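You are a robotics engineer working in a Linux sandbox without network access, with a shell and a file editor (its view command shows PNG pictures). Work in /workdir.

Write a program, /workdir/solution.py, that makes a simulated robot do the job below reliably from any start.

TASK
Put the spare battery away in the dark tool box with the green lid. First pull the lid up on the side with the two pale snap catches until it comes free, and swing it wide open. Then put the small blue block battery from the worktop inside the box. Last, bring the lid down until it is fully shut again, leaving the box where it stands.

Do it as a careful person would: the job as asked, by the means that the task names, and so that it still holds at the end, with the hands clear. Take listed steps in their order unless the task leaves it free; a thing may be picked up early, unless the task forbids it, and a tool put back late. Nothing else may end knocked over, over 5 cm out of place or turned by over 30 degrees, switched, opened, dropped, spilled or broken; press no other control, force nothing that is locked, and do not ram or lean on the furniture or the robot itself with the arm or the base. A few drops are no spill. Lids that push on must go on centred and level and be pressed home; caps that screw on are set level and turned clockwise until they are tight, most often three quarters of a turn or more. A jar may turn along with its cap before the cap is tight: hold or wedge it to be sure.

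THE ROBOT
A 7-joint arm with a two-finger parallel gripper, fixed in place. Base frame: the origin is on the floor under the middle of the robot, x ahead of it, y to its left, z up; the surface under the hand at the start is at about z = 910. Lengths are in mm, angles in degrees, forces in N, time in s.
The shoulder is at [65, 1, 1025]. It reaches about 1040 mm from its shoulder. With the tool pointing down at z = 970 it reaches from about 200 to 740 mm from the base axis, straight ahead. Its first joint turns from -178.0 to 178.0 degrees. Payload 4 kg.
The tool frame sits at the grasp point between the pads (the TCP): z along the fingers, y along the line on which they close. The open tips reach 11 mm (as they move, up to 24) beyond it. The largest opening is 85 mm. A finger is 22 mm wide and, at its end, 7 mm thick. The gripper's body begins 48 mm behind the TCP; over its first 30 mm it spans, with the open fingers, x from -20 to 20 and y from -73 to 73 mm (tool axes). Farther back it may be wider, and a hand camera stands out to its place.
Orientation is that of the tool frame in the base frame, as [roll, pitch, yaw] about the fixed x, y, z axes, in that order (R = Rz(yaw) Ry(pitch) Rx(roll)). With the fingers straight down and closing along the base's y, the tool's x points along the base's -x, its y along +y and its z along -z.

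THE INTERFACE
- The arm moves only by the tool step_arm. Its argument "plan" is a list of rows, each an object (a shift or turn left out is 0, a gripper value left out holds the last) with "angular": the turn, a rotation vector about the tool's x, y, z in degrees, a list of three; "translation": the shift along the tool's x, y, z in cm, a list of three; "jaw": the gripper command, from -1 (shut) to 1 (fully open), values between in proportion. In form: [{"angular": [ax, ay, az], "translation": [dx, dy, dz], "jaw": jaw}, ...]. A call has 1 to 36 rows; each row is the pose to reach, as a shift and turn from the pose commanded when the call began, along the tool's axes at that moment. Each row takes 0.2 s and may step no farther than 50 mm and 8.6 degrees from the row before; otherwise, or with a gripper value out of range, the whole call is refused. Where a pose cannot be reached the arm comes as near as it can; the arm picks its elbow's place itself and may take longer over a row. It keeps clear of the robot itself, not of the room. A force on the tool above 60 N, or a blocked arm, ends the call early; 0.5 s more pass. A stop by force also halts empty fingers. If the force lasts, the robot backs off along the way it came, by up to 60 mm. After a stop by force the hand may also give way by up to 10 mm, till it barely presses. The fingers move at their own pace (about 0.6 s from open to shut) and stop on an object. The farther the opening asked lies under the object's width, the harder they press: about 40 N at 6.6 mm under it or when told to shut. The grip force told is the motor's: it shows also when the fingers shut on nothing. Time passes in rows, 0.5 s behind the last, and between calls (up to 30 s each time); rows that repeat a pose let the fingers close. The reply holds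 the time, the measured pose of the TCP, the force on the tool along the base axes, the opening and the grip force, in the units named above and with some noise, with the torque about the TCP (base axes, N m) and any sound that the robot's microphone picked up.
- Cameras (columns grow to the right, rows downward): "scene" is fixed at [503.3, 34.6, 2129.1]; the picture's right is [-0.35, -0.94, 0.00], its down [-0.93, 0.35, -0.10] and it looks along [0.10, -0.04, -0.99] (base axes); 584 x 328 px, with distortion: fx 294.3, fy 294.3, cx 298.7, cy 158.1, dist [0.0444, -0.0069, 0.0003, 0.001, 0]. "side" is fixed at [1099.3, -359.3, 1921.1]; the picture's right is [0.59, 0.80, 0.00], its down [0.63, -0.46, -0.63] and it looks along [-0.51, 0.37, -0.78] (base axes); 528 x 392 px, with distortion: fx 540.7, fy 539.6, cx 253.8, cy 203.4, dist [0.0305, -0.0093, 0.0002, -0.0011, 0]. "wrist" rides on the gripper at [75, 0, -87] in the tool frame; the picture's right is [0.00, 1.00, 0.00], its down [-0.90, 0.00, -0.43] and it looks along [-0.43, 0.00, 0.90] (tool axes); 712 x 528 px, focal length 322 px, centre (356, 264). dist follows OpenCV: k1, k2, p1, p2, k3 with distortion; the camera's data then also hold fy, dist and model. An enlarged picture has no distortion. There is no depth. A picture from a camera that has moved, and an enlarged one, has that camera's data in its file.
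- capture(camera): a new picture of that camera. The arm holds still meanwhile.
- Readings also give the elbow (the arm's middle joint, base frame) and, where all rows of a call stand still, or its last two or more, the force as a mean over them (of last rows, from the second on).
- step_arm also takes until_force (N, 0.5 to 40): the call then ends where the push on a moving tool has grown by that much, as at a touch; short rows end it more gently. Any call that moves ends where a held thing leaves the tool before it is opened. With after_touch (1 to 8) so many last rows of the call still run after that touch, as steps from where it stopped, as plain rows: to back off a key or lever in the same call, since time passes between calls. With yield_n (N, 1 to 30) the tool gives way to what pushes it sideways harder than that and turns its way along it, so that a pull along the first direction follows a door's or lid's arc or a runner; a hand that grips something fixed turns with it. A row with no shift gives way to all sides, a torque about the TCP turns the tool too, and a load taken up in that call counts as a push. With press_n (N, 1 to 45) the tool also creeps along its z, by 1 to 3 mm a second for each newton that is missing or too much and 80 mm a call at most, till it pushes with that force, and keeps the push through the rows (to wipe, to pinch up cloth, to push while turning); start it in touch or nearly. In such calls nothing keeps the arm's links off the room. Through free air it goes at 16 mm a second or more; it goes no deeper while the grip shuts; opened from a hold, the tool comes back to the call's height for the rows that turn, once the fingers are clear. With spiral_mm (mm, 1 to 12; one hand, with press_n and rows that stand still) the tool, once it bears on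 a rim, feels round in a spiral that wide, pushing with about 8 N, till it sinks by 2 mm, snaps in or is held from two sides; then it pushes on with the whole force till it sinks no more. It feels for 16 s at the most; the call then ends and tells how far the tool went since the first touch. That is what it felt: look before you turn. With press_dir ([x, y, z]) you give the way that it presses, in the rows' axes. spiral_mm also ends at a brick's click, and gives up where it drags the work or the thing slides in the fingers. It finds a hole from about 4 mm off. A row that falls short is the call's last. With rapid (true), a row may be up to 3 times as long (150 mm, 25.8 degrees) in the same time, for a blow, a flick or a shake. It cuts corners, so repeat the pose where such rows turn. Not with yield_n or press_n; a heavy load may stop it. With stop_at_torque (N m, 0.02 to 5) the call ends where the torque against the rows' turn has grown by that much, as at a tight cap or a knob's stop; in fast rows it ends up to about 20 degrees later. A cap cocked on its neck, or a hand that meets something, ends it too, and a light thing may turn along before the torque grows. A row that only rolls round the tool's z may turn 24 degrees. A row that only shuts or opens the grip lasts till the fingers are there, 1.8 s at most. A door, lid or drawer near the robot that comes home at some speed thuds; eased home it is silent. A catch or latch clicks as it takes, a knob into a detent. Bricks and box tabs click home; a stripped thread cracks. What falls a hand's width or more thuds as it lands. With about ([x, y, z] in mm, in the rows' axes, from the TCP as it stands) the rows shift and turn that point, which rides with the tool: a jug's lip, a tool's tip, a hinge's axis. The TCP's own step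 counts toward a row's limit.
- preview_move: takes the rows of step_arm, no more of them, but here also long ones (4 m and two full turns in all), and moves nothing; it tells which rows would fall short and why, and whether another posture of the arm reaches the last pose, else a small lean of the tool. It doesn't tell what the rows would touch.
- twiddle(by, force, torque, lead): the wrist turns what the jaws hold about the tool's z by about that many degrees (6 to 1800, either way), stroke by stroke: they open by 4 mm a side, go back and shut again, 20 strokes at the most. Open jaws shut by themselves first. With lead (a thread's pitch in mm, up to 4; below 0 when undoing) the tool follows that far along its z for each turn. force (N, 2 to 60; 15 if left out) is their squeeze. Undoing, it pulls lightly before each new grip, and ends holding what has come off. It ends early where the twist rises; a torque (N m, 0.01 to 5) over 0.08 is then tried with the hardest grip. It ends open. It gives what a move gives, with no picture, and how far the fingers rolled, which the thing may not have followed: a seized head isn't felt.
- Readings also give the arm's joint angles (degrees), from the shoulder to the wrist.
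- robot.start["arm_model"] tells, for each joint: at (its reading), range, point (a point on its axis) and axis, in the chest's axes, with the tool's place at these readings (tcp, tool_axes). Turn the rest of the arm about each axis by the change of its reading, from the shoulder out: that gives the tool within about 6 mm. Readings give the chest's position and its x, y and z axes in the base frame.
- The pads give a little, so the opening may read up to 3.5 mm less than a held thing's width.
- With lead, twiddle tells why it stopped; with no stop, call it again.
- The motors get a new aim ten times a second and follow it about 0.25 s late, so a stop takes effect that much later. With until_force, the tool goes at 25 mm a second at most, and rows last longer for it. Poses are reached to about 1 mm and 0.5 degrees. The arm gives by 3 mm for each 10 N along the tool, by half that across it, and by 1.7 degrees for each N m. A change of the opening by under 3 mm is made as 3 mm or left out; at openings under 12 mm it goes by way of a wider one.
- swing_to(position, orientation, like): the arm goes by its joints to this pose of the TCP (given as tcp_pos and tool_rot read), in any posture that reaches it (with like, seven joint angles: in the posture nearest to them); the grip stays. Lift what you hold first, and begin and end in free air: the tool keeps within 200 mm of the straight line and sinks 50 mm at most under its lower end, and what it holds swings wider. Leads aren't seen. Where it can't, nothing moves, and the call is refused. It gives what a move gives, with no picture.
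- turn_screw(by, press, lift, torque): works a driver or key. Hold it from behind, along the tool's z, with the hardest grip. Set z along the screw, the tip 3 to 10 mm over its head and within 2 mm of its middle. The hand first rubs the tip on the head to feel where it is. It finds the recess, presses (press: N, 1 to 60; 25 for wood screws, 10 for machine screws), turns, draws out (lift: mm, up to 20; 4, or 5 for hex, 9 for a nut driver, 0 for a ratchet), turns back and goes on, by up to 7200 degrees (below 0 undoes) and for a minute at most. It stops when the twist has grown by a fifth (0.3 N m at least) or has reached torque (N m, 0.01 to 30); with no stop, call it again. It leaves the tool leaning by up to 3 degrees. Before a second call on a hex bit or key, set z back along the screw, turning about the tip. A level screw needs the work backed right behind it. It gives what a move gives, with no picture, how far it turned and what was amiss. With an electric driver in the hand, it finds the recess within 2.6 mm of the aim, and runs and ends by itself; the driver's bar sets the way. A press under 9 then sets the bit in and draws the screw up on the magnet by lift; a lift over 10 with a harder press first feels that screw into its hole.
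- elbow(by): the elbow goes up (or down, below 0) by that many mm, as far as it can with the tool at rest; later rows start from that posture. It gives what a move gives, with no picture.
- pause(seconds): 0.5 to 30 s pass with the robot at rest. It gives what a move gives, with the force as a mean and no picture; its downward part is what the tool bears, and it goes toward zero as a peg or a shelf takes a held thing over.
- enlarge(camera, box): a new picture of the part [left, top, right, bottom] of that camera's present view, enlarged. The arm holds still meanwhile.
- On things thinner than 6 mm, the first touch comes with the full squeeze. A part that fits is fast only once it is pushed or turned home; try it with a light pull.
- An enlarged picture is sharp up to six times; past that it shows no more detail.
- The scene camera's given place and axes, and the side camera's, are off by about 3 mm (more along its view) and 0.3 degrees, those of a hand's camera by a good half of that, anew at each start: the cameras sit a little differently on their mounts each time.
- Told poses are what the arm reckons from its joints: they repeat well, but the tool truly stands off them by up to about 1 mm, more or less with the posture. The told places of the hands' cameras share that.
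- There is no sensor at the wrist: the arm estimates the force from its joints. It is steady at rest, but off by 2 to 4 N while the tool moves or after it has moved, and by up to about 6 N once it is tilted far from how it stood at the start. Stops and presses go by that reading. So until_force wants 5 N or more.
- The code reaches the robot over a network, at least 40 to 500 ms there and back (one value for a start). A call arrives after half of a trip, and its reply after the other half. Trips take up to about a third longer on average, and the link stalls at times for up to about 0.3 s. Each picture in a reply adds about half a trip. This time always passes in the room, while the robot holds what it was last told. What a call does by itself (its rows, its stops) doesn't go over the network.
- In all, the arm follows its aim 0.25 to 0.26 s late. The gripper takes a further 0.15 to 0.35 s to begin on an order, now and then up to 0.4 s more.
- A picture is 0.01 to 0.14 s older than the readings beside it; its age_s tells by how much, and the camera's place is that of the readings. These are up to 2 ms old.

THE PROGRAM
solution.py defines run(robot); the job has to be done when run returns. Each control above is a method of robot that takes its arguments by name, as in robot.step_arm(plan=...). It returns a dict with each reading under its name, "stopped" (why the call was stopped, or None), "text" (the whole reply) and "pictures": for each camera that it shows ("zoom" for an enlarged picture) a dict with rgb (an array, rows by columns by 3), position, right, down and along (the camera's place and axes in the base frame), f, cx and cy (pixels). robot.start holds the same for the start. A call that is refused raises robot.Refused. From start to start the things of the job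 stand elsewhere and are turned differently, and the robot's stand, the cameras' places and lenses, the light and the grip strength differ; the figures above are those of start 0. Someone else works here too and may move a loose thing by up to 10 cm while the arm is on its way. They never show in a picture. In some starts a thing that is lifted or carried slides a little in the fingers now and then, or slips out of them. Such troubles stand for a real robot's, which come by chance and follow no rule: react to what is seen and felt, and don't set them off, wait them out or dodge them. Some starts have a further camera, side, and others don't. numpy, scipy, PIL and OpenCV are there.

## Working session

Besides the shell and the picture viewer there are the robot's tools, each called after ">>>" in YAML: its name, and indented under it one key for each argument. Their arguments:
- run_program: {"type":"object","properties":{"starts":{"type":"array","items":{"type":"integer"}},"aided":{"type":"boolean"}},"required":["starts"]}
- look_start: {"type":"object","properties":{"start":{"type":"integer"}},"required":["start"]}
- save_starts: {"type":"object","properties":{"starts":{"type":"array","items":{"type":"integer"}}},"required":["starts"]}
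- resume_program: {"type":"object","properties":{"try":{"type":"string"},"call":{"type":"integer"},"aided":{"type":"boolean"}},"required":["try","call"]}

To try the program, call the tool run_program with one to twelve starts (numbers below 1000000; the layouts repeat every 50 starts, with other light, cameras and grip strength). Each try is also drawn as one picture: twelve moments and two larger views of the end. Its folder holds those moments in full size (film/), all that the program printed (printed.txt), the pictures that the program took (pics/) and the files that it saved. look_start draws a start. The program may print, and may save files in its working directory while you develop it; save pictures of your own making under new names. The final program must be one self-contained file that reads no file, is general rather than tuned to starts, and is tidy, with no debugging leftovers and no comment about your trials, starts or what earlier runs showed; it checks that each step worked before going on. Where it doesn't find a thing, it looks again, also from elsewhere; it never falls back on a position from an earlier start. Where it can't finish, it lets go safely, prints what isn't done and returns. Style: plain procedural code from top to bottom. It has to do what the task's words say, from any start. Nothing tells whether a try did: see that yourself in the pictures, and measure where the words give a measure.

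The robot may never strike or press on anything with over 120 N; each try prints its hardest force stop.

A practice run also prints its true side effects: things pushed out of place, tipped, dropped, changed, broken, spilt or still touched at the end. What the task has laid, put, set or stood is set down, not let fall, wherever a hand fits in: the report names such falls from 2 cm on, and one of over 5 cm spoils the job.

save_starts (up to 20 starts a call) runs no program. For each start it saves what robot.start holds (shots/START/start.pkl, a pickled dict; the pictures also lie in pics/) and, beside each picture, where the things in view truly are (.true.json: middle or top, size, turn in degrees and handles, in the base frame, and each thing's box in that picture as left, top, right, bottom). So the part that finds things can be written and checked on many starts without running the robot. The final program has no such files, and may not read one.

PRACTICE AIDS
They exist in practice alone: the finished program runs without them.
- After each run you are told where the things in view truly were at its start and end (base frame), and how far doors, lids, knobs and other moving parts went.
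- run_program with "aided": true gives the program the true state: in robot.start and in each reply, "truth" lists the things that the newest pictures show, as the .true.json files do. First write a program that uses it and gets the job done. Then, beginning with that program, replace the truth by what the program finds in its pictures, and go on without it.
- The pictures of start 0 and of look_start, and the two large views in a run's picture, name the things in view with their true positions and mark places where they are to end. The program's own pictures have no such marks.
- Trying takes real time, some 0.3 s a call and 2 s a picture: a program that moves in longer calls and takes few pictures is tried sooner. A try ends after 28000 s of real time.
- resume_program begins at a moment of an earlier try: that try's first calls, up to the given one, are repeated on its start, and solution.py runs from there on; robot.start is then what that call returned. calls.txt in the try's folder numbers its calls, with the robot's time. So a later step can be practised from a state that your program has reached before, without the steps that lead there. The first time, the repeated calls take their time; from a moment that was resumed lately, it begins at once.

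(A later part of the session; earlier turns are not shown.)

View /workdir/dev/a.png

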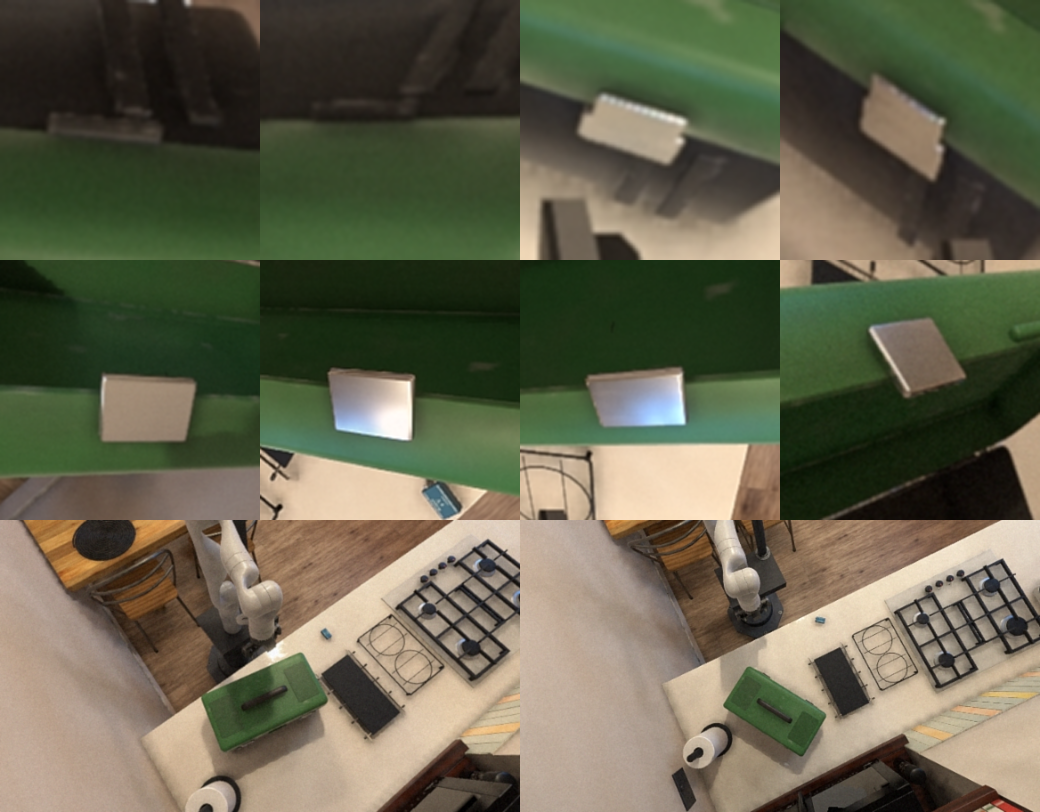

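```bash
cd /workdir && ls && wc -l src/*.py solution.py && cat dev/final.sh dev/mkt.sh && ls dev
```

```text
dev
pics
runs
shots
solution.py
solution_v1.py.bak
solution_v3.py.bak
src
src_bak1
src_v1
src_v2
src_v3
start0
   113 src/a_head.py
   171 src/b_arm.py
   196 src/c_motion.py
   267 src/d_seeing.py
    71 src/e_grips.py
   101 src/f_battery.py
   320 src/g_job.py
  1240 solution.py
  2479 total
#!/bin/bash
cd /workdir
python3 - <<'PY'
import glob
open('solution.py','w').write('\n\n\n'.join(open(f).read().strip('\n') for f in sorted(glob.glob('src/*.py')))+'\n')
PY
#!/bin/bash
cd /workdir
cat src/*.py dev/trace.py > solution.py
a.png
aid.py
avg.py
b.png
bat.py
bc.pkl
bc.py
bt.py
bundle.py
bundle2.py
c1.txt
c2.txt
cal.py
catchrows.pkl
cov.py
cover.py
cs.py
cv2x.py
cv3.py
data.py
e1.py
e2.py
e3.py
e4.py
e5.py
e6.py
f1.py
fake.py
feas.py
final.sh
g1.py
g2.py
gr.py
grid.py
kin.py
lay40.pkl
layouts.pkl
lib.py
lipviews.png
m_scene0.png
m_scene1.png
m_side0.png
mk.sh
mkt.sh
mont.py
ns.py
off.py
offs.py
ov.py
plan0.py
ptest.py
q1.py
q2.py
q3.py
q4.py
q5.py
q6.py
q7.py
q8.py
q9.py
rect.py
rt.py
rt2.py
s1.py
shape.py
show.py
summ.py
t.png
t2.png
top.py
tr.sh
trace.py
vb.py
vis.py
why.py
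why2.py
wire.py
```

```bash
cd /workdir && cat src/a_head.py src/b_arm.py src/c_motion.py
```

```text
"""Open the tool box by the lip between its catches, put the battery in, and shut it.

Lengths are in mm and angles in degrees. The box frame has x along the hinge, y toward
the catches and z up from the floor; the lid frame is the box frame turned with the lid.
"""
import itertools
import warnings

import cv2
import numpy as np
from scipy.optimize import least_squares
from scipy.spatial.transform import Rotation

X, Y, Z = np.eye(3)

WORKTOP = 910.0
TRIVET_TOP = WORKTOP + 24
CLUTTER = WORKTOP + 28      # trivets and the like stay below this
HINGE = np.array([0.0, -106.0, WORKTOP + 124])
RIM = WORKTOP + 124          # where lid and body meet
BOX_FLOOR = WORKTOP + 4
LID_TOP = WORKTOP + 176
FACE = 104.0                 # y of the wall that carries the lip
LIP_Z = WORKTOP + 130
LIP_HALF = 35.0
LIP_THICK = 8.0
LIP_BITE = 8.0               # how far the finger tips reach past the lip's end
HANDLE = np.array([0.0, 0.0, LID_TOP + 17])
HANDLE_WIDTH = 22.0
SHUT = -0.7                  # a little past the rim, so that the catches take
AJAR = 4.0                   # the least opening that a picture tells from shut
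MIRRORED = 0.42              # the lid's image in glass has less than this share of its green
BALANCE = 69.0               # the lid stands by itself at about this angle
WIDE = 105.0                 # the hinge's stop
BATTERY = np.array([45.5, 26.0, 17.0])
PITCHES = (15, 28, 38, 0, 46, -15, -30)   # how far the fingers may lean from the upright to hold the battery
ROLL_RADIUS = 60.0
ROLL_TOP = WORKTOP + 246
POLE_TOP = WORKTOP + 330
CAMERA = np.array([75.0, 0.0, -87.0])
CAMERA_AXES = np.array([[0.0, 1.0, 0.0], [-0.903, 0.0, -0.43], [-0.43, 0.0, 0.903]])   # right, down, along
WRIST_LENGTH = 309.0
LINK_RADII = np.array([58] * 6 + [56, 48, 43, 41, 43, 53, 58, 58, 58])   # from the upper arm to the wrist
SURVEY = np.array([-6.0, -12.0, 0.0, 58.0, 0.0, 86.0, 0.0])   # joint angles for a view of the whole worktop
JOINT_LEVERS = np.array([11.0, 11.0, 8.0, 8.0, 4.5, 4.5, 2.0])   # mm the hand moves for a degree of each


# ---------------------------------------------------------------- geometry

def unit(v):
    v = np.asarray(v, float)
    return v / np.linalg.norm(v, axis=-1, keepdims=True)


def turn(axis, angle):
    return Rotation.from_rotvec(np.multiply.outer(angle, unit(axis)), degrees=True).as_matrix()


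def heading(angle):
    return np.array([np.cos(np.radians(angle)), np.sin(np.radians(angle)), 0.0])


def tool_axes(along, closing):
    """The tool's axes with the fingers along one direction and closing along another."""
    z = unit(along)
    y = unit(closing - z * np.dot(closing, z))
    return np.stack([np.cross(y, z), y, z], axis=1)


def box_frame(box):
    """Origin and axes of the box frame; box is (x, y, yaw, lid angle)."""
    return np.array([box[0], box[1], 0.0]), turn(Z, box[2])


def lid_frame(box, angle):
    origin, axes = box_frame(box)
    swung = turn(X, angle)
    return origin + axes @ (HINGE - swung @ HINGE), axes @ swung


def in_box(box, place):
    origin, axes = box_frame(box)
    return np.all(np.abs((place - origin) @ axes)[:2] < (195, FACE - 5))


def box_change(one, other):
    """About how far the ends of box and lid lie apart in two fits."""
    return np.linalg.norm((one - other) * (1, 1, 3, 3))


def placed(frame, pose):
    return frame[0] + frame[1] @ pose[0], frame[1] @ pose[1]


def block_gap(points, low, high):
    out = np.maximum(np.asarray(low) - points, points - np.asarray(high))
    return np.linalg.norm(out.clip(0), axis=-1) + out.max(-1).clip(max=0)


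def upright_gap(beside, above):
    return np.hypot(beside.clip(0), above.clip(0)) + np.maximum(beside, above).clip(max=0)


def post_gap(points, centre, radius, top):
    return upright_gap(np.linalg.norm(points[..., :2] - centre, axis=-1) - radius, points[..., 2] - top)


def block_edges(xs, ys, zs, step=16):
    lines = [np.linspace(a, b, int(np.ceil(abs(b - a) / step)) + 1) for a, b in (xs, ys, zs)]
    points = np.array(list(itertools.product(*lines)))
    return points[((points == points.min(0)) | (points == points.max(0))).sum(1) >= 2]


# ---------------------------------------------------------------- the arm and what is in its way

def read_arm(start):
    model = start["arm_model"]
    axes, origin = np.array(start["chest axes"]).T, np.array(start["chest position"])
    return {"at": np.array(model["at"]), "range": np.array(model["range"]),
            "points": np.array(model["point"]) @ axes.T + origin,
            "axes": unit(np.array(model["axis"]) @ axes.T),
            "tcp": axes @ model["tcp"] + origin, "tool": axes @ np.array(model["tool_axes"]).T}


def forward(arm, joints):
    """TCP, tool axes, joint places and joint axes for each row of joint angles."""
    rot, shift = np.tile(np.eye(3), (len(joints), 1, 1)), np.zeros((len(joints), 3))
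    places, axes = [], []
    for i in range(7):
        places.append(rot @ arm["points"][i] + shift)
        axes.append(rot @ arm["axes"][i])
        rot = rot @ turn(arm["axes"][i], joints[:, i] - arm["at"][i])
        shift = places[-1] - rot @ arm["points"][i]
    return rot @ arm["tcp"] + shift, rot @ arm["tool"], np.stack(places, 1), np.stack(axes, 1)


def inverse(arm, pose, joints, rounds):
    """Moves each row of joint angles the shortest way to the pose, as the arm itself does."""
    for _ in range(rounds):
        tcp, tool, places, axes = forward(arm, joints)
        twist = Rotation.from_matrix(pose[1] @ tool.transpose(0, 2, 1)).as_rotvec()
        error = np.concatenate([pose[0] - tcp, 200 * twist], axis=1)
        miss = np.linalg.norm(error, axis=1)
        if miss.max() < 0.5:
            break
        jacobian = np.concatenate([np.cross(axes, tcp[:, None] - places), 200 * axes], axis=2)
        gram = jacobian.transpose(0, 2, 1) @ jacobian + 100 * np.eye(6)
        step = np.degrees(jacobian @ np.linalg.solve(gram, error[..., None]))[..., 0]
        step *= 20 / np.abs(step).max(1, keepdims=True).clip(20)
        joints = np.clip(joints + step, *arm["range"].T)
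    return joints, miss < 1.5


def tip_reach(width):
    """How far the finger tips lie beyond the TCP at this opening."""
    return np.sqrt(57.2 ** 2 - (width / 2 - 6) ** 2) - 33.2


def finger_points(width):
    half, tip = width / 2, tip_reach(width)
    one = np.vstack([block_edges((-11, 11), (half, half + 7), (tip - 37, tip)),
                     block_edges((-7, 7), (half + 7, half + 12), (tip - 37, tip - 4), 40)])
    return np.vstack([one, one * (1, -1, 1)])


def hand_points(width):
    """The hand behind its fingers: links, palm, both cameras and the block opposite them."""
    half, tip = width / 2, tip_reach(width)
    knuckle = np.array([0, half + 27, tip - 47])
    elbow = np.array([0, 66, -68 - 20 * (width / 85) ** 2])
    link = np.linspace(knuckle, elbow, 5)
    inner = np.linspace([0, half + 8, tip - 48], [0, 19, -78], 4)
    one = np.vstack([link + 13 * X, link - 13 * X, inner + 18 * X, inner - 18 * X])
    return np.vstack([one, one * (1, -1, 1),
                      block_edges((-20, 20), (-42, 42), (-100, -66), 42),
                      block_edges((-54, -31), (-15, 15), (-118, -82), 24),
                      block_edges((65, 97), (-13, 13), (-114, -82)),
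                      block_edges((50, 78), (-47, 47), (-164, -137), 28)])


def worktop_margin(job, points):
    """How far points lie within the worktop's edges; the kitchen roll marks its corner by the wall."""
    x, y = points[..., 0] - job["roll"][0], points[..., 1] - job["roll"][1]
    return np.minimum.reduce([x + 350, 315 - x, y + 125])


def room_gap(job, points):
    """Distance to the worktop, the kitchen roll, and the wall and shelves behind the roll."""
    roll = job["roll"]
    if roll is None:
        return np.minimum(block_gap(points, (300, -2000, 0), (2000, 2000, POLE_TOP)), points[..., 1] + 520)
    return np.minimum.reduce([
        block_gap(points, (roll[0] - 380, -2000, 0), (2000, 2000, CLUTTER)),
        post_gap(points, roll, ROLL_RADIUS + 5, ROLL_TOP + 5), post_gap(points, roll, 18, POLE_TOP + 5),
        points[..., 1] - (roll[1] - 118), roll[0] + 315 - points[..., 0]])


def box_gap(box, angle, points):
    origin, axes = box_frame(box)
    body = (points - origin) @ axes
    origin, axes = lid_frame(box, angle)
    lid = (points - origin) @ axes
    body[..., 0], lid[..., 0] = np.abs(body[..., 0]), np.abs(lid[..., 0])
    outline = block_gap(body[..., :2], (-200, -FACE), (200, FACE))
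    walls = upright_gap(np.maximum(outline, -15 - outline), body[..., 2] - RIM)
    return np.minimum.reduce([
        walls, block_gap(body, (98, 100, RIM - 30), (142, FACE + 6, RIM)),
        block_gap(lid, (-200, -FACE, RIM), (200, FACE, RIM + 28)),
        block_gap(lid, (-196, -99, RIM), (196, 99, LID_TOP)),
        block_gap(lid, (-72, -12, RIM), (72, 12, LID_TOP + 28)),
        block_gap(lid, (98, 100, RIM), (142, FACE + 6, RIM + 28))])


def stand_gap(points):
    """Distance to the robot's own plate, mast and mast head."""
    return np.minimum.reduce([block_gap(points, (-110, -170, 0), (190, 210, 750)),
                              post_gap(points, (-44, 164), 28, 1510),
                              block_gap(points, (-80, 88, 1505), (52, 245, 1605))])


def scene_gap(job, angle, points):
    if job["box"] is None:
        return np.minimum(room_gap(job, points), block_gap(points, (300, -2000, 0), (2000, 2000, POLE_TOP)))
    return np.minimum(room_gap(job, points), box_gap(job["box"], angle, points))


def hand_gap(job, angle, pose, shape):
    """Least distance from the scene of the hand's points and of the round wrist behind them."""
    tcp, tool = np.reshape(pose[0], (-1, 1, 3)), np.reshape(pose[1], (-1, 3, 3))
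    wrist = tcp + np.arange(-120, -250, -20)[:, None] * tool[:, None, :, 2]
    return np.minimum(scene_gap(job, angle, tcp + shape @ tool.transpose(0, 2, 1)).min(1),
                      scene_gap(job, angle, wrist).min(1) - 39)


def links_gap(job, angle, joints):
    """Least distance of the arm's links from the scene and from the robot itself."""
    tcp, _, places, _ = forward(job["arm"], joints)
    upper = np.linspace(places[:, 1], places[:, 3], 7, axis=1)
    fore = np.linspace(places[:, 3], places[:, 5], 8, axis=1)
    hand = np.linspace(places[:, 5], tcp, 6, axis=1)
    links = np.concatenate([upper[:, 2:], fore, hand[:, :2]], axis=1)
    outer = np.concatenate([fore[:, 5:], hand], axis=1)
    own = np.minimum.reduce([np.linalg.norm(hand[:, 2:, None] - upper[:, None], axis=-1).min((1, 2)) - 140,
                             np.minimum(post_gap(outer, (60, 0), 50, 1070), stand_gap(outer)).min(1) - 90,
                             stand_gap(links).min(1) - 58])
    return np.minimum((scene_gap(job, angle, links) - LINK_RADII).min(1), own + 10)


def forearm_gap(job, wrists):
    """About the most room that the forearm has on its way to each wrist place, wherever the elbow goes."""
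    shoulder = job["arm"]["points"][1]
    upper, fore = np.linalg.norm(np.diff(job["arm"]["points"][1::2], axis=0), axis=1)
    span, out = np.linalg.norm(wrists - shoulder, axis=1, keepdims=True), unit(wrists - shoulder)
    along = ((upper ** 2 - fore ** 2 + span ** 2) / (2 * span)).clip(max=upper)
    side, swivels = unit(np.cross(Z, out)), np.radians(np.arange(-100, 101, 25))[:, None, None]
    across = np.cos(swivels) * np.cross(out, side) + np.sin(swivels) * side
    points = np.linspace(shoulder + along * out + np.sqrt(upper ** 2 - along ** 2) * across, wrists, 8, axis=2)
    return (scene_gap(job, job["box"][3], points) - LINK_RADII[5:13]).min(2).max(0)


def posture_for(job, poses, angles):
    """The joint angles at the first pose from which the arm follows all poses with most to spare."""
    arm, now = job["arm"], job["joints"]
    spread = np.array([60, 40, 110, 30, 170, 100, 170]) * job["dice"].uniform(-1, 1, (70, 7))
    joints = np.vstack([now, np.array([0, 30, 0, 85, 0, 0, 0]) + spread])
    joints, reached = inverse(arm, poses[0], joints, 40)
    first = joints = joints[reached]
    spare = np.full(len(joints), 20.0)
    for pose, angle in zip(poses, angles):
        if not len(joints):
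            break
        moved, reached = inverse(arm, pose, joints, 6)
        limits = np.minimum(moved - arm["range"][:, 0], arm["range"][:, 1] - moved)
        limits[:, 3] = np.minimum(limits[:, 3], moved[:, 3] - 12)
        spare = np.minimum.reduce([spare, limits.min(1), 35 - np.abs(moved - joints).max(1),
                                   links_gap(job, angle, moved) / 2])
        keep = reached & (spare > 3)
        first, joints, spare = first[keep], moved[keep], spare[keep]
    if not len(joints):
        return None, 0.0
    best = np.argmax(spare - 0.02 * np.abs(first - now).sum(1) - 0.03 * np.abs(first[:, [0, 2]]).sum(1))
    return first[best], spare[best]


# ---------------------------------------------------------------- moving

def measured(reply):
    return np.array(reply["tcp_pos"]), Rotation.from_euler("xyz", reply["tool_rot"], degrees=True).as_matrix()


def note(job, reply, aim=None):
    """Keeps the arm's readings; without an aim, the next rows start from the measured pose."""
    job["reply"], job["width"] = reply, reply["width"]
    job["pose"] = aim or measured(reply)
    job["click"] |= "click" in reply["text"]
    job["joints"] = inverse(job["arm"], measured(reply), np.array([reply["joint angles"]]), 5)[0][0]
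    if job["load"] is not None and job["width"] < BATTERY.min() - 6:
        print("The battery slipped out of the fingers.")
        job["load"] = None


def set_opening(job, width):
    note(job, job["robot"].step_arm(plan=[{"jaw": width / 42.5 - 1}] * 3), job["pose"])
    return job["width"]


def move(job, poses, pace=20.0, **stop):
    """Takes the tool through the poses at so many mm a row; tells whether it got to the last."""
    path = [job["pose"]]
    for place, axes in poses:
        last = path[-1]
        twist = Rotation.from_matrix(last[1].T @ axes).as_rotvec(degrees=True)
        rows = int(max(np.linalg.norm(place - last[0]) / pace, np.linalg.norm(twist) / min(pace / 3.5, 8))) + 1
        path += [(last[0] + part * (place - last[0]),
                  last[1] @ Rotation.from_rotvec(part * twist, degrees=True).as_matrix())
                 for part in np.arange(1, rows + 1) / rows]
    for first in range(1, len(path), 36):
        (origin, frame), piece = path[first - 1], path[first:first + 36]
        plan = [{"translation": ((place - origin) @ frame / 10).tolist(),
                 "angular": Rotation.from_matrix(frame.T @ axes).as_rotvec(degrees=True).tolist()}
                for place, axes in piece]
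        reply = job["robot"].step_arm(plan=plan, **stop)
        if reply["stopped"] or "out of reach" in reply["text"]:
            note(job, reply)
            return False
        note(job, reply, piece[-1])
    return True


def moving_shape(job):
    shape = np.vstack([hand_points(job["width"]), finger_points(job["width"])])
    return shape if job["load"] is None else np.vstack([shape, job["load"]])


def posture_gap(job, joints, shape):
    tcp, tool, _, _ = forward(job["arm"], joints)
    angle = 0 if job["box"] is None else job["box"][3]
    return np.minimum(hand_gap(job, angle, (tcp, tool), shape), links_gap(job, angle, joints) + 15), tcp


def joint_line(start, end, step=18):
    return np.linspace(start, end, int(np.abs(end - start) @ JOINT_LEVERS / step) + 2)


def has_room(job, joints, shape, ends):
    """Which postures are clear, the more so the farther from a route's ends, and keep a load over the worktop."""
    gaps, places = posture_gap(job, joints, shape)
    clear = gaps >= (ends[0] - 2 + 0.1 * np.linalg.norm(places[:, None] - ends[1], axis=2)).min(1).clip(max=32)
    if job["load"] is not None:
        clear &= worktop_margin(job, places) >= min(worktop_margin(job, ends[1]).min() - 10, 70)
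    return clear


def grow(job, tree, aim, shape, ends):
    """Extends the nearest branch toward the aim as far as there is room; tells whether it got there."""
    branch = min(tree, key=lambda branch: np.abs(branch[-1] - aim) @ JOINT_LEVERS)
    line = joint_line(branch[-1], aim)
    count = np.argmin(np.append(has_room(job, line[1:], shape, ends), False))
    tree.append(branch + [line[count]])
    return count == len(line) - 1


def tighten(job, route, shape, ends):
    """Nudges the postures of a route one by one to make it shorter, and to keep a load low and far from edges."""
    dice, laden = job["dice"], job["load"] is not None
    for _ in range(300 if laden else 60):
        if len(route) < 3:
            break
        i = dice.integers(1, len(route) - 1)
        before, old, after = route[i - 1:i + 2]
        needless = not laden or len(in_stages([before, after])) == 2
        if needless and has_room(job, joint_line(before, after), shape, ends).all():
            del route[i]
            continue
        nudged = old + dice.uniform(0, 1, (30, 1)) * ((before + after) / 2 - old)
        nudged += dice.normal(0, 40, (30, 7)) / JOINT_LEVERS
        nudged = np.vstack([old, nudged.clip(*(job["arm"]["range"] + (4, -4)).T)])
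        costs = np.sqrt(sum((((nudged - end) * JOINT_LEVERS) ** 2).sum(1) for end in (before, after)))
        if laden:
            places = forward(job["arm"], nudged)[0]
            costs += places[:, 2] / 2 + (140 - worktop_margin(job, places)).clip(0)
        better = nudged[np.argsort(costs)][:np.sum(costs < costs[0])]
        for new in better[has_room(job, better, shape, ends)][:1] if len(better) else []:
            if has_room(job, np.vstack([joint_line(before, new), joint_line(new, after)]), shape, ends).all():
                route[i] = new
    return route


def in_stages(route):
    """The route with postures put in, so that each swing is short enough to keep to it."""
    return route[:1] + [joints for start, end in zip(route, route[1:]) for joints in joint_line(start, end, 450)[1:]]


def find_route(job, goal):
    """Joint angles to pass through, found by growing a tree of clear ways from each end."""
    start, shape, dice = job["joints"], moving_shape(job), job["dice"]
    ends = posture_gap(job, np.array([start, goal]), shape)
    trees = [[start]], [[goal]]
    for attempt in range(600):
        one, other = trees if attempt % 2 else trees[::-1]
        if attempt:
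            aim = start + np.clip(dice.uniform(-0.5, 1.5), 0, 1) * (goal - start) + dice.normal(0, 12 + attempt / 8, 7)
            grow(job, one, aim.clip(*(job["arm"]["range"] + (4, -4)).T), shape, ends)
        if grow(job, other, one[-1][-1], shape, ends):
            route = trees[0][-1] + trees[1][-1][::-1][1:]
            return in_stages(tighten(job, in_stages(route), shape, ends) if attempt else route)
    return None


def swing(job, joints):
    """Goes straight to the joint angles, or by rows along the same way where the swing is refused."""
    tcp, tool, _, _ = forward(job["arm"], joint_line(job["joints"], joints))
    with warnings.catch_warnings():
        warnings.simplefilter("ignore")
        angles = Rotation.from_matrix(tool[-1]).as_euler("xyz", degrees=True)
    try:
        reply = job["robot"].swing_to(position=tcp[-1].tolist(), orientation=angles.tolist(), like=joints.tolist())
        arrived = not reply["stopped"]
        note(job, reply, (tcp[-1], tool[-1]) if arrived else None)
    except job["robot"].Refused:
        arrived = move(job, zip(tcp[1:], tool[1:]), 40)
    elbows = forward(job["arm"], np.array([job["joints"], joints]))[2][:, 3]
    return arrived and np.linalg.norm(elbows[0] - elbows[1]) < 50


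def travel(job, goal):
    """Goes to the joint angles round everything known; a load that is lost on the way ends it."""
    laden = job["load"] is not None
    for _ in range(6):
        route = find_route(job, goal)
        if route is None:
            return False
        if all(swing(job, joints) and laden == (job["load"] is not None) for joints in route[1:]):
            return True
        if laden and job["load"] is None:
            return False
    return False


def plan_look(job, points, distance, side):
    """Postures, the best first, from which the hand's camera sees the points from about that far and side."""
    arm, dice, count = job["arm"], job["dice"], 6000
    middle = np.mean(points, axis=0)
    toward = unit(unit(side) + dice.normal(size=(count, 3)) * dice.uniform(0.05, 0.7, (count, 1)))
    nearness = dice.uniform(0.75, 1.3, count)
    eyes = middle + toward * distance * nearness[:, None]
    closing = unit(np.cross(toward, dice.normal(size=(count, 3))))
    tool = np.stack([np.cross(toward, closing), closing, -toward], axis=2) @ turn(Y, 7)
    tcp = eyes - tool @ CAMERA
    right, down, along = np.moveaxis((points - eyes[:, None]) @ tool @ CAMERA_AXES.T, 2, 0)
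    framed = ((np.abs(right) < along) & (down > -0.78 * along) & (down < 0.08 * along)).mean(1)
    stretch = np.linalg.norm(tcp - WRIST_LENGTH * tool[:, :, 2] - arm["points"][1], axis=1)
    score = (4 * framed - 2 * np.linalg.norm(toward - unit(side), axis=1) - np.abs(nearness - 1)
             - 10 * ((stretch > 700) | (stretch < 330) | (toward[:, 2] < 0.3)))
    if len(points) == 1:
        sight = np.linspace(eyes, middle, 25, axis=1)
        score -= (25 - box_gap(job["box"], job["box"][3], sight).min(1)).clip(0) / 8
    chosen = np.argsort(dice.uniform(0, 0.7, count) - score)[:150]
    tcp, tool, score = tcp[chosen], tool[chosen], score[chosen]
    joints, reached = inverse(arm, (tcp, tool), np.tile([job["joints"], SURVEY], (75, 1)), 40)
    limits = np.minimum(joints - arm["range"][:, 0], arm["range"][:, 1] - joints).min(1)
    good = reached & (limits > 5) & (posture_gap(job, joints, moving_shape(job))[0] > 32)
    score -= (np.abs(joints - job["joints"]) + np.abs(joints - SURVEY) / 2) @ JOINT_LEVERS / 3000
    return joints[good][np.argsort(-score[good])]


def look(job, points, distance, side):
    """Takes the hand's camera to where it sees the points, and gives its picture."""
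    for farther, lean in ((1, 0), (1, 0.5), (1.4, 0), (1.8, 0), (1.8, 0.3), (1, 1.5)):
        postures = plan_look(job, np.reshape(points, (-1, 3)), farther * distance, unit(side) + lean * (Z - X))
        if len(postures) and travel(job, postures[0]):
            break
    return snapshot(job)


def snapshot(job, camera="wrist"):
    job["robot"].pause(seconds=0.5)
    return job["robot"].capture(camera=camera)["pictures"][camera]
```

```bash
cd /workdir && cat src/e_grips.py src/g_job.py
```

```text
# ---------------------------------------------------------------- ways to hold the lid

def lip_grip(side, slant, dip, flip, shift):
    """A pinch across the lip, the tool slanted along the box; a dipped tool takes the lip's near end."""
    dipped = turn(Y, side * dip)
    axes = dipped @ tool_axes(heading(side * slant - 90), flip * Z)
    over = -1 if dip < 0 else 1
    width = (LIP_THICK + LIP_BITE * np.sin(np.radians(abs(dip)))) / np.cos(np.radians(dip))
    edge = np.array([side * shift, FACE, LIP_Z - over * LIP_THICK / 2])
    corner = tip_reach(width) * axes[:, 2] - 11 * np.sign(axes[1, 0]) * axes[:, 0]
    return {"pose": (edge + dipped @ (LIP_BITE * side, 0, over * width / 2) - corner, axes), "out": 17 * Y,
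            "on lip": True, "width": width, "open": width + 15 / np.cos(np.radians(dip)),
            "cost": (10 + abs(dip) / 10 + abs(slant - 72) / 4 if dip
                     else abs(slant - 40) / 10 + abs(shift + 6) / 10)}


def handle_grip(lean, tilt, flip):
    """The carrying handle between the pads, the tool leaning along it and tilted round it."""
    tilted = turn(X, tilt)
    axes = tilted @ turn(Y, -lean) @ tool_axes(-Z, flip * Y)
    lowest = 11 * abs(axes[2, 0]) + (HANDLE_WIDTH / 2 + 16) * abs(axes[2, 1])
    tips = HANDLE + (LID_TOP + 3 + lowest - HANDLE[2]) / tilted[2, 2] * tilted[:, 2]
    return {"pose": (tips - tip_reach(HANDLE_WIDTH) * axes[:, 2], axes), "out": 35 * tilted[:, 2], "on lip": False,
            "width": HANDLE_WIDTH, "open": HANDLE_WIDTH + 18, "cost": 40 + abs(abs(lean) - 30) / 10 + abs(tilt) / 3}


def lid_grips():
    """All ways to hold the lid: the tool's pose and way out in the lid frame, the widths, and a cost."""
    both = (1, -1)
    grips = [lip_grip(side, slant, 0, flip, shift) for side, slant, flip, shift in
             itertools.product(both, (15, 25, 33, 40, 45, 50, 55, 60, 64), both, (-6, -26, 14))]
    grips += [lip_grip(side, slant, dip, flip, -LIP_HALF) for side, slant, dip, flip in
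              itertools.product(both, (68, 72, 76, 80), (-45, -30, -15, 20, 28, 35, 42, 50), both)]
    grips += [handle_grip(lean, tilt, flip) for lean, tilt, flip in
              itertools.product((0, 20, -20, 40, -40, 55, -55), (0, 12, -12, 24, -24), both)]
    return grips


def grip_pose(box, grip, angle, out=0.0):
    """The tool's pose in this grip, or that share of its way out of it."""
    place, axes = grip["pose"]
    return placed(lid_frame(box, angle), (place + out * grip["out"], axes))


def widest_angle(job):
    """How far the lid opens before it meets its stop or the kitchen roll."""
    rings = np.array([[*job["roll"], 0] + radius * heading(around) + z * Z for around in range(0, 360, 10)
                      for radius, z in ((ROLL_RADIUS, ROLL_TOP), (ROLL_RADIUS, ROLL_TOP - 25), (12, POLE_TOP))])
    return next((angle for angle in np.arange(BALANCE, WIDE) if box_gap(job["box"], angle, rings).min() < 0), WIDE)


def plan_swing(job, start, end):
    """The best grip that takes the lid from one angle to another, with the posture to begin in."""
    box, best = job["box"], None
    arc = list(np.linspace(start, end, int(abs(end - start) / 8) + 2))
    angles = [start] + arc + [end]
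    for grip in sorted(job["grips"], key=lambda grip: grip["cost"]):
        if best and best[0] > 20 - grip["cost"]:
            break
        poses = [grip_pose(box, grip, angle, i in (0, len(angles) - 1)) for i, angle in enumerate(angles)]
        shape = hand_points(grip["open"])
        gap = min(hand_gap(job, angle, pose, shape)[0] for pose, angle in zip(poses, angles))
        if gap < 1:
            continue
        joints, spare = posture_for(job, poses, angles)
        score = min(spare, 12) + min(gap, 8) - grip["cost"]
        if joints is not None and (not best or score > best[0]):
            best = score, grip, joints
    return best


# ---------------------------------------------------------------- finding things

def survey(job):
    """Finds the kitchen roll and the box from high up, from several places if need be."""
    for swivel in (0, -20, 25, -35, 0):
        travel(job, SURVEY + swivel * np.eye(7)[0])
        pictures = [snapshot(job), snapshot(job, "scene")]
        roll, box = see_roll(pictures), see_shut_box(pictures)
        if roll is not None and box is not None:
            job["roll"], job["box"], job["fits"] = roll, box, [box]
            return True
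    return False


def look_at_box(job, lean):
    """Measures the box and its lid from above, leaning so far toward its +y side; gives the picture.

    The fits that agree since the box was last touched are averaged.
    """
    box = job["box"]
    corners = on_lid(box, np.array(list(itertools.product((-200, 200), (-FACE, FACE), (RIM, LID_TOP)))))
    picture = look(job, corners, 450, Z + lean * box_frame(box)[1][:, 1])
    seen = see_box(picture, box)
    if seen is None:
        return None
    job["fits"] = [fit for fit in job["fits"] if box_change(fit, seen) < 12] + [seen]
    job["box"] = np.mean(job["fits"], axis=0)
    return picture


def find_catches(job):
    """Turns the box frame so that its y points to the side with the two pale catches."""
    nearer = np.sign(box_frame(job["box"])[1][:, 1] @ (0.6 * Y - X))
    votes = 0
    for side in (1, -1, 1, 1, -1, 1):
        picture = look_at_box(job, side * nearer)
        votes += 0 if picture is None else catch_votes(picture, job["box"])
        if abs(votes) > 0.8:
            break
    job["box"][2] += 180 * (votes < 0)
    return abs(votes) > 0.2


def check_box(job):
    """Finds out where box and lid now stand: roughly from overhead before the arm moves, then closely."""
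    for lean in (0.6, 0, 1, -0.5):
        rough = moved_box(snapshot(job, "scene"), job["box"])
        job["box"] = job["box"] if rough is None else rough
        if look_at_box(job, lean) is not None:
            return True
    return False


def find_battery(job):
    """Looks for the battery where it was last, then all round the box. Gives its pose and the picture."""
    origin, axes = box_frame(job["box"])
    front = job["roll"][0] - 250
    around = [[front, 150], [front, -150], [front + 200, 150],
              *(origin[:2] + across * axes[:2, 1] for across in (200, -200, 0)),
              [front, 450], [front + 250, 450], [front + 100, job["roll"][1] + 80]]
    likely = spot_battery(job, snapshot(job, "scene"))[0], job["battery"]
    aims = [(place, 240) for place in likely if place is not None]
    for aim, distance in aims + [(np.append(place, WORKTOP), 480) for place in around]:
        for _ in range(3):
            picture = look(job, aim, distance, Z)
            (aim, outline), distance = spot_battery(job, picture), 240
            if aim is None:
                break
            job["battery"] = aim
            near = np.linalg.norm(aim - picture["position"]) < (620 if in_box(job["box"], aim) else 400)
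            battery = near and unhidden(picture, outline).all() and see_battery(job, picture)
            if battery:
                return battery, picture
    return None, None


def free_spots(job, battery):
    """Bare places on the worktop that the open lid does not overhang, each with its cost."""
    origin, _ = box_frame(job["box"])
    picture = look(job, battery["foot"] + 80 * unit((battery["foot"] - origin) * (1, 1, 0) - 150 * X), 480, Z)
    feet = battery["foot"] * (1, 1, 0) + WORKTOP * Z + np.mgrid[-300:301:30, -300:301:30, 0:1].reshape(3, -1).T
    ground = feet[:, None] + np.mgrid[-56:57:4, -56:57:4, 0:1].reshape(3, -1).T
    column = feet[:, None] + np.arange(40, 340, 30)[:, None] * Z
    room = np.minimum(box_gap(job["box"], WIDE, column), room_gap(job, column + 100 * Z)).min(1)
    bare = unhidden(picture, project(picture, ground)).all(1) & ~dark(picture, ground).any(1)
    costs = np.linalg.norm(feet - battery["foot"], axis=1) / 40 + (130 - room).clip(0) / 4
    costs += (120 - worktop_margin(job, feet)).clip(0) / 10
    usable = bare & (room > 60) & (worktop_margin(job, feet) > 50)
    return np.column_stack([feet, costs])[usable]


# ---------------------------------------------------------------- the lid

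def follow_lid(job, grip, start, end):
    """Takes the gripping hand round the hinge, slowly at both ends."""
    way = np.sign(end - start) * min(5, abs(end - start) / 3)
    for first, last, pace in ((start, start + way, 4), (start + way, end - way, 15), (end - way, end, 3)):
        angles = np.linspace(first, last, int(abs(last - first) / 3) + 2)[1:]
        if not move(job, [grip_pose(job["box"], grip, angle) for angle in angles], pace):
            return False
    return True


def hand_angle(job, grip):
    """The lid's angle that goes with the way the hand now stands in this grip."""
    swung = box_frame(job["box"])[1].T @ job["pose"][1] @ grip["pose"][1].T
    return np.degrees(np.arctan2(swung[2, 1], swung[1, 1]))


def press_home(job, grip):
    """Presses the gripped lid on to the box; tells whether it went all the way down."""
    level = grip_pose(job["box"], grip, 0)
    move(job, [grip_pose(job["box"], grip, 5 * SHUT)], 2, until_force=14)
    lowest = job["reply"]["tcp_pos"][2]
    move(job, [level], 3)
    return lowest < level[0][2] + 0.5


def swing_lid(job, grip, joints, end):
    """Grips the lid, takes it to the angle and lets it go; tells whether it got there in the hand."""
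    box, start = job["box"], job["box"][3]
    set_opening(job, grip["open"])
    if not travel(job, joints) or moved_box(snapshot(job, "scene"), box) is not None:
        return False
    if grip["on lip"]:
        # The lip is shallow: aim a little past it, so that the fingers come right up to the lid's wall.
        box[:2] -= 3 * lid_frame(box, start)[1][:2, 1]
    aim = grip_pose(box, grip, start)
    move(job, [aim], 3, until_force=14)
    held = np.linalg.norm(job["pose"][0] - aim[0]) < 5 and -4 < set_opening(job, 0) - grip["width"] < 7
    job["click"], job["fits"] = False, []
    swung = held and follow_lid(job, grip, start, end)
    if held and not swung and job["width"] > grip["width"] - 4:
        follow_lid(job, grip, hand_angle(job, grip), start)
    seated = swung and (end != SHUT or job["click"] or press_home(job, grip))
    angle = hand_angle(job, grip)
    set_opening(job, grip["open"])
    move(job, [grip_pose(box, grip, angle, 1)], 4)
    box[3] = max(angle, 0)
    if not swung:
        print("The lid did not follow the hand all the way.")
        grip["cost"] += 4
    elif not grip["on lip"]:
        print("The lip could not be used, so the lid was moved by its carrying handle.")
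    return swung and (seated or job["click"])


def plan_lid(job, end):
    """One grip for the whole way if there is a good one, else one as far as the angle at which the lid stands."""
    start, middle = job["box"][3], job["balance"]
    whole = plan_swing(job, start, end)
    if not (whole and whole[0] >= 5) and min(start, end) + 10 < middle < max(start, end) - 10:
        first, second = plan_swing(job, start, middle), plan_swing(job, middle, end)
        if first and second and (not whole or min(first[0], second[0]) > whole[0] + 3):
            return first[1], first[2], middle
    return whole and (whole[1], whole[2], end)


def lid_is_open(job):
    return job["box"][3] > widest_angle(job) - 7


def work_lid(job, shut):
    """Opens the lid wide or shuts it, and goes on until a look confirms it."""
    for _ in range(8):
        plan = plan_lid(job, SHUT if shut else widest_angle(job) - 2)
        reached = plan[2] if plan and swing_lid(job, *plan) else None
        if not check_box(job):
            break
        if (reached == SHUT and job["box"][3] == 0) if shut else lid_is_open(job):
            return True
        if reached is None:
            look_at_box(job, 0)
        elif reached == job["balance"]:
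            job["balance"] -= np.clip((job["box"][3] - reached) / 10, -2, 2)
    return False


# ---------------------------------------------------------------- the battery

def lift_inward(job, above):
    """Lifts the load just over the trivets and takes it in from the worktop's edge, or else to the pose above."""
    (place, axes), shape, best = job["pose"], moving_shape(job), (-np.inf, [above])
    slanting = max(90 - worktop_margin(job, place), 0)
    for bearing, stretch in itertools.product(range(-120, 121, 30), (0, 35, 70, 105)):
        way = place + 44 * Z + np.linspace(0, stretch, 8)[:, None] * heading(bearing)
        knee = way[0] + min(stretch, slanting) * heading(bearing)
        score = min(worktop_margin(job, way[-1]), 130) - stretch / 5
        if score <= best[0]:
            continue
        joints, reached = inverse(job["arm"], (way, axes), np.tile(job["joints"], (8, 1)), 8)
        rising = np.linspace(place, knee, 6)[1:, None] + shape @ axes.T
        if (reached.all() and posture_gap(job, joints, shape)[0].min() > 12
                and box_gap(job["box"], job["box"][3], rising).min() > 6):
            best = score, [(knee, axes), (way[-1], axes)]
    move(job, best[1], 8)


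def pick_up(job, battery, grasp, joints):
    """Takes the battery and lifts it, after a last look to see that it still lies as it did."""
    set_opening(job, grasp["open"])
    if not travel(job, joints):
        return False
    picture = snapshot(job)
    place, seen = spot_battery(job, picture)[0], see_battery(job, picture) or battery
    if (place is None or np.linalg.norm((place - battery["foot"])[:2]) > 20
            or seen["size"][2] != battery["size"][2] or seen["foot"][2] != battery["foot"][2]
            or abs((seen["yaw"] - battery["yaw"] + 90) % 180 - 90) > 12):
        return False
    battery = seen
    above, near, aim = (battery_pose(battery["foot"], grasp["height"], grasp["width"], grasp["bearing"],
                                     grasp["pitch"], back) for back in (80, 35, 0))
    if move(job, [above, near], 15):
        move(job, [aim], 3, until_force=10)
    if np.linalg.norm(job["pose"][0] - aim[0]) < 8 and -4.5 < set_opening(job, 0) - grasp["width"] < 5:
        job["load"] = (battery_corners(battery) - aim[0]) @ aim[1]
        lift_inward(job, above)
    else:
        set_opening(job, grasp["open"])
    if job["load"] is None and job["pose"][0][2] < near[0][2]:
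        move(job, [near], 8)
    return job["load"] is not None


def lower_and_release(job, grasp, pose):
    """Lowers the battery till it is felt to rest at about this pose and lets it go; tells whether it did."""
    above, (place, axes) = job["pose"], pose
    move(job, [(place - 22 * axes[:, 2], axes)], 12)
    for _ in range(3):
        if job["load"] is not None and (place - job["pose"][0]) @ axes[:, 2] > 10:
            move(job, [(place + 6 * axes[:, 2], axes)], 2, until_force=8)
    laid, job["load"] = job["load"] is not None, None
    set_opening(job, grasp["open"])
    move(job, [above], 10)
    return laid


def carry_battery(job, battery, plan, spots):
    """Takes the battery to the best of the spots, or else puts it back; tells whether it was set down."""
    _, grasp, joints, foreseen = plan
    pick_up(job, battery, grasp, joints)
    for places in (spots, spots, np.array([[*battery["foot"], 0]])):
        onward = job["load"] is not None and (plan_setting_down(job, grasp, places) or foreseen)
        if onward and travel(job, onward[3]):
            job["battery"] = onward[1]
            return lower_and_release(job, grasp, onward[2][-1])
    return False


def stow_battery(job):
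    """Opens the lid and lays the battery in the box. Gives what is not done, if anything."""
    laid, shifts = False, 0
    for attempts_left in range(14, -1, -1):
        battery, picture = find_battery(job)
        if battery is None:
            # If it was let go at rest in the box and shows nowhere else, the box hides it.
            return None if laid and in_box(job["box"], job["battery"]) else "the battery was not found"
        inside = in_box(job["box"], battery["foot"])
        if (inside and laid) or not attempts_left:
            break
        opened = job if lid_is_open(job) else dict(job, box=np.append(job["box"][:3], widest_angle(job)))
        spots = box_spots(opened)
        if spots is None:
            return "the arm cannot reach into the open box"
        plan = plan_picking(opened, battery, picture, spots) or plan_picking(opened, battery, picture, spots)
        if not plan and (inside or shifts == 5):
            break
        if not plan:
            # With the lid open the battery cannot be taken from where it lies, so it first goes to a free place.
            if job["box"][3] > 0 and not work_lid(job, shut=True):
                return "the lid could not be taken out of the way of the battery"
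            spots, shifts = free_spots(job, battery), shifts + 1
            plan = plan_picking(job, battery, picture, spots)
        elif not lid_is_open(job):
            if not work_lid(job, shut=False):
                return "the lid could not be opened"
            continue
        laid = plan and carry_battery(job, battery, plan, spots)
        if job["load"] is not None:
            return "the battery could not be brought to the box"
        if laid and job["battery"][2] > BOX_FLOOR and in_box(job["box"], job["battery"]):
            print("The arm does not reach the box's floor, so the battery was let go a little above it.")
    return None if inside else "the battery is not in the box"


def let_go(job):
    """Puts down what the hand still holds, straight below, and draws the hand back."""
    above = job["pose"]
    if job["load"] is not None:
        move(job, [(above[0] * (1, 1, 0) + WORKTOP * Z, above[1])], 4, until_force=8)
        job["load"] = None
    set_opening(job, min(job["width"] + 18, 85))
    move(job, [above], 10)
    travel(job, SURVEY)


def do_job(job):
    """Does the steps in their order. Gives what is not done, if anything."""
    place, axes = job["pose"]
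    move(job, [(place + 60 * Z, turn(Y, -8) @ axes), (place + 170 * Z, turn(Y, -35) @ axes)], 30)
    if not survey(job):
        return "the tool box was not found"
    if not find_catches(job):
        return "the side with the catches was not found"
    undone = stow_battery(job)
    if undone:
        return undone
    return None if work_lid(job, shut=True) else "the battery is in the box, but the lid is not shut"


def run(robot):
    job = {"robot": robot, "arm": read_arm(robot.start), "dice": np.random.default_rng(0), "grips": lid_grips(),
           "roll": None, "box": None, "fits": [], "battery": None, "load": None, "click": False, "balance": BALANCE}
    note(job, robot.start)
    try:
        undone = do_job(job)
    except robot.Refused as refusal:
        undone = f"the robot refused a move ({refusal})"
    let_go(job)
    print(f"Not done: {undone}." if undone else "Done: the battery is in the tool box and the lid is shut.")
```

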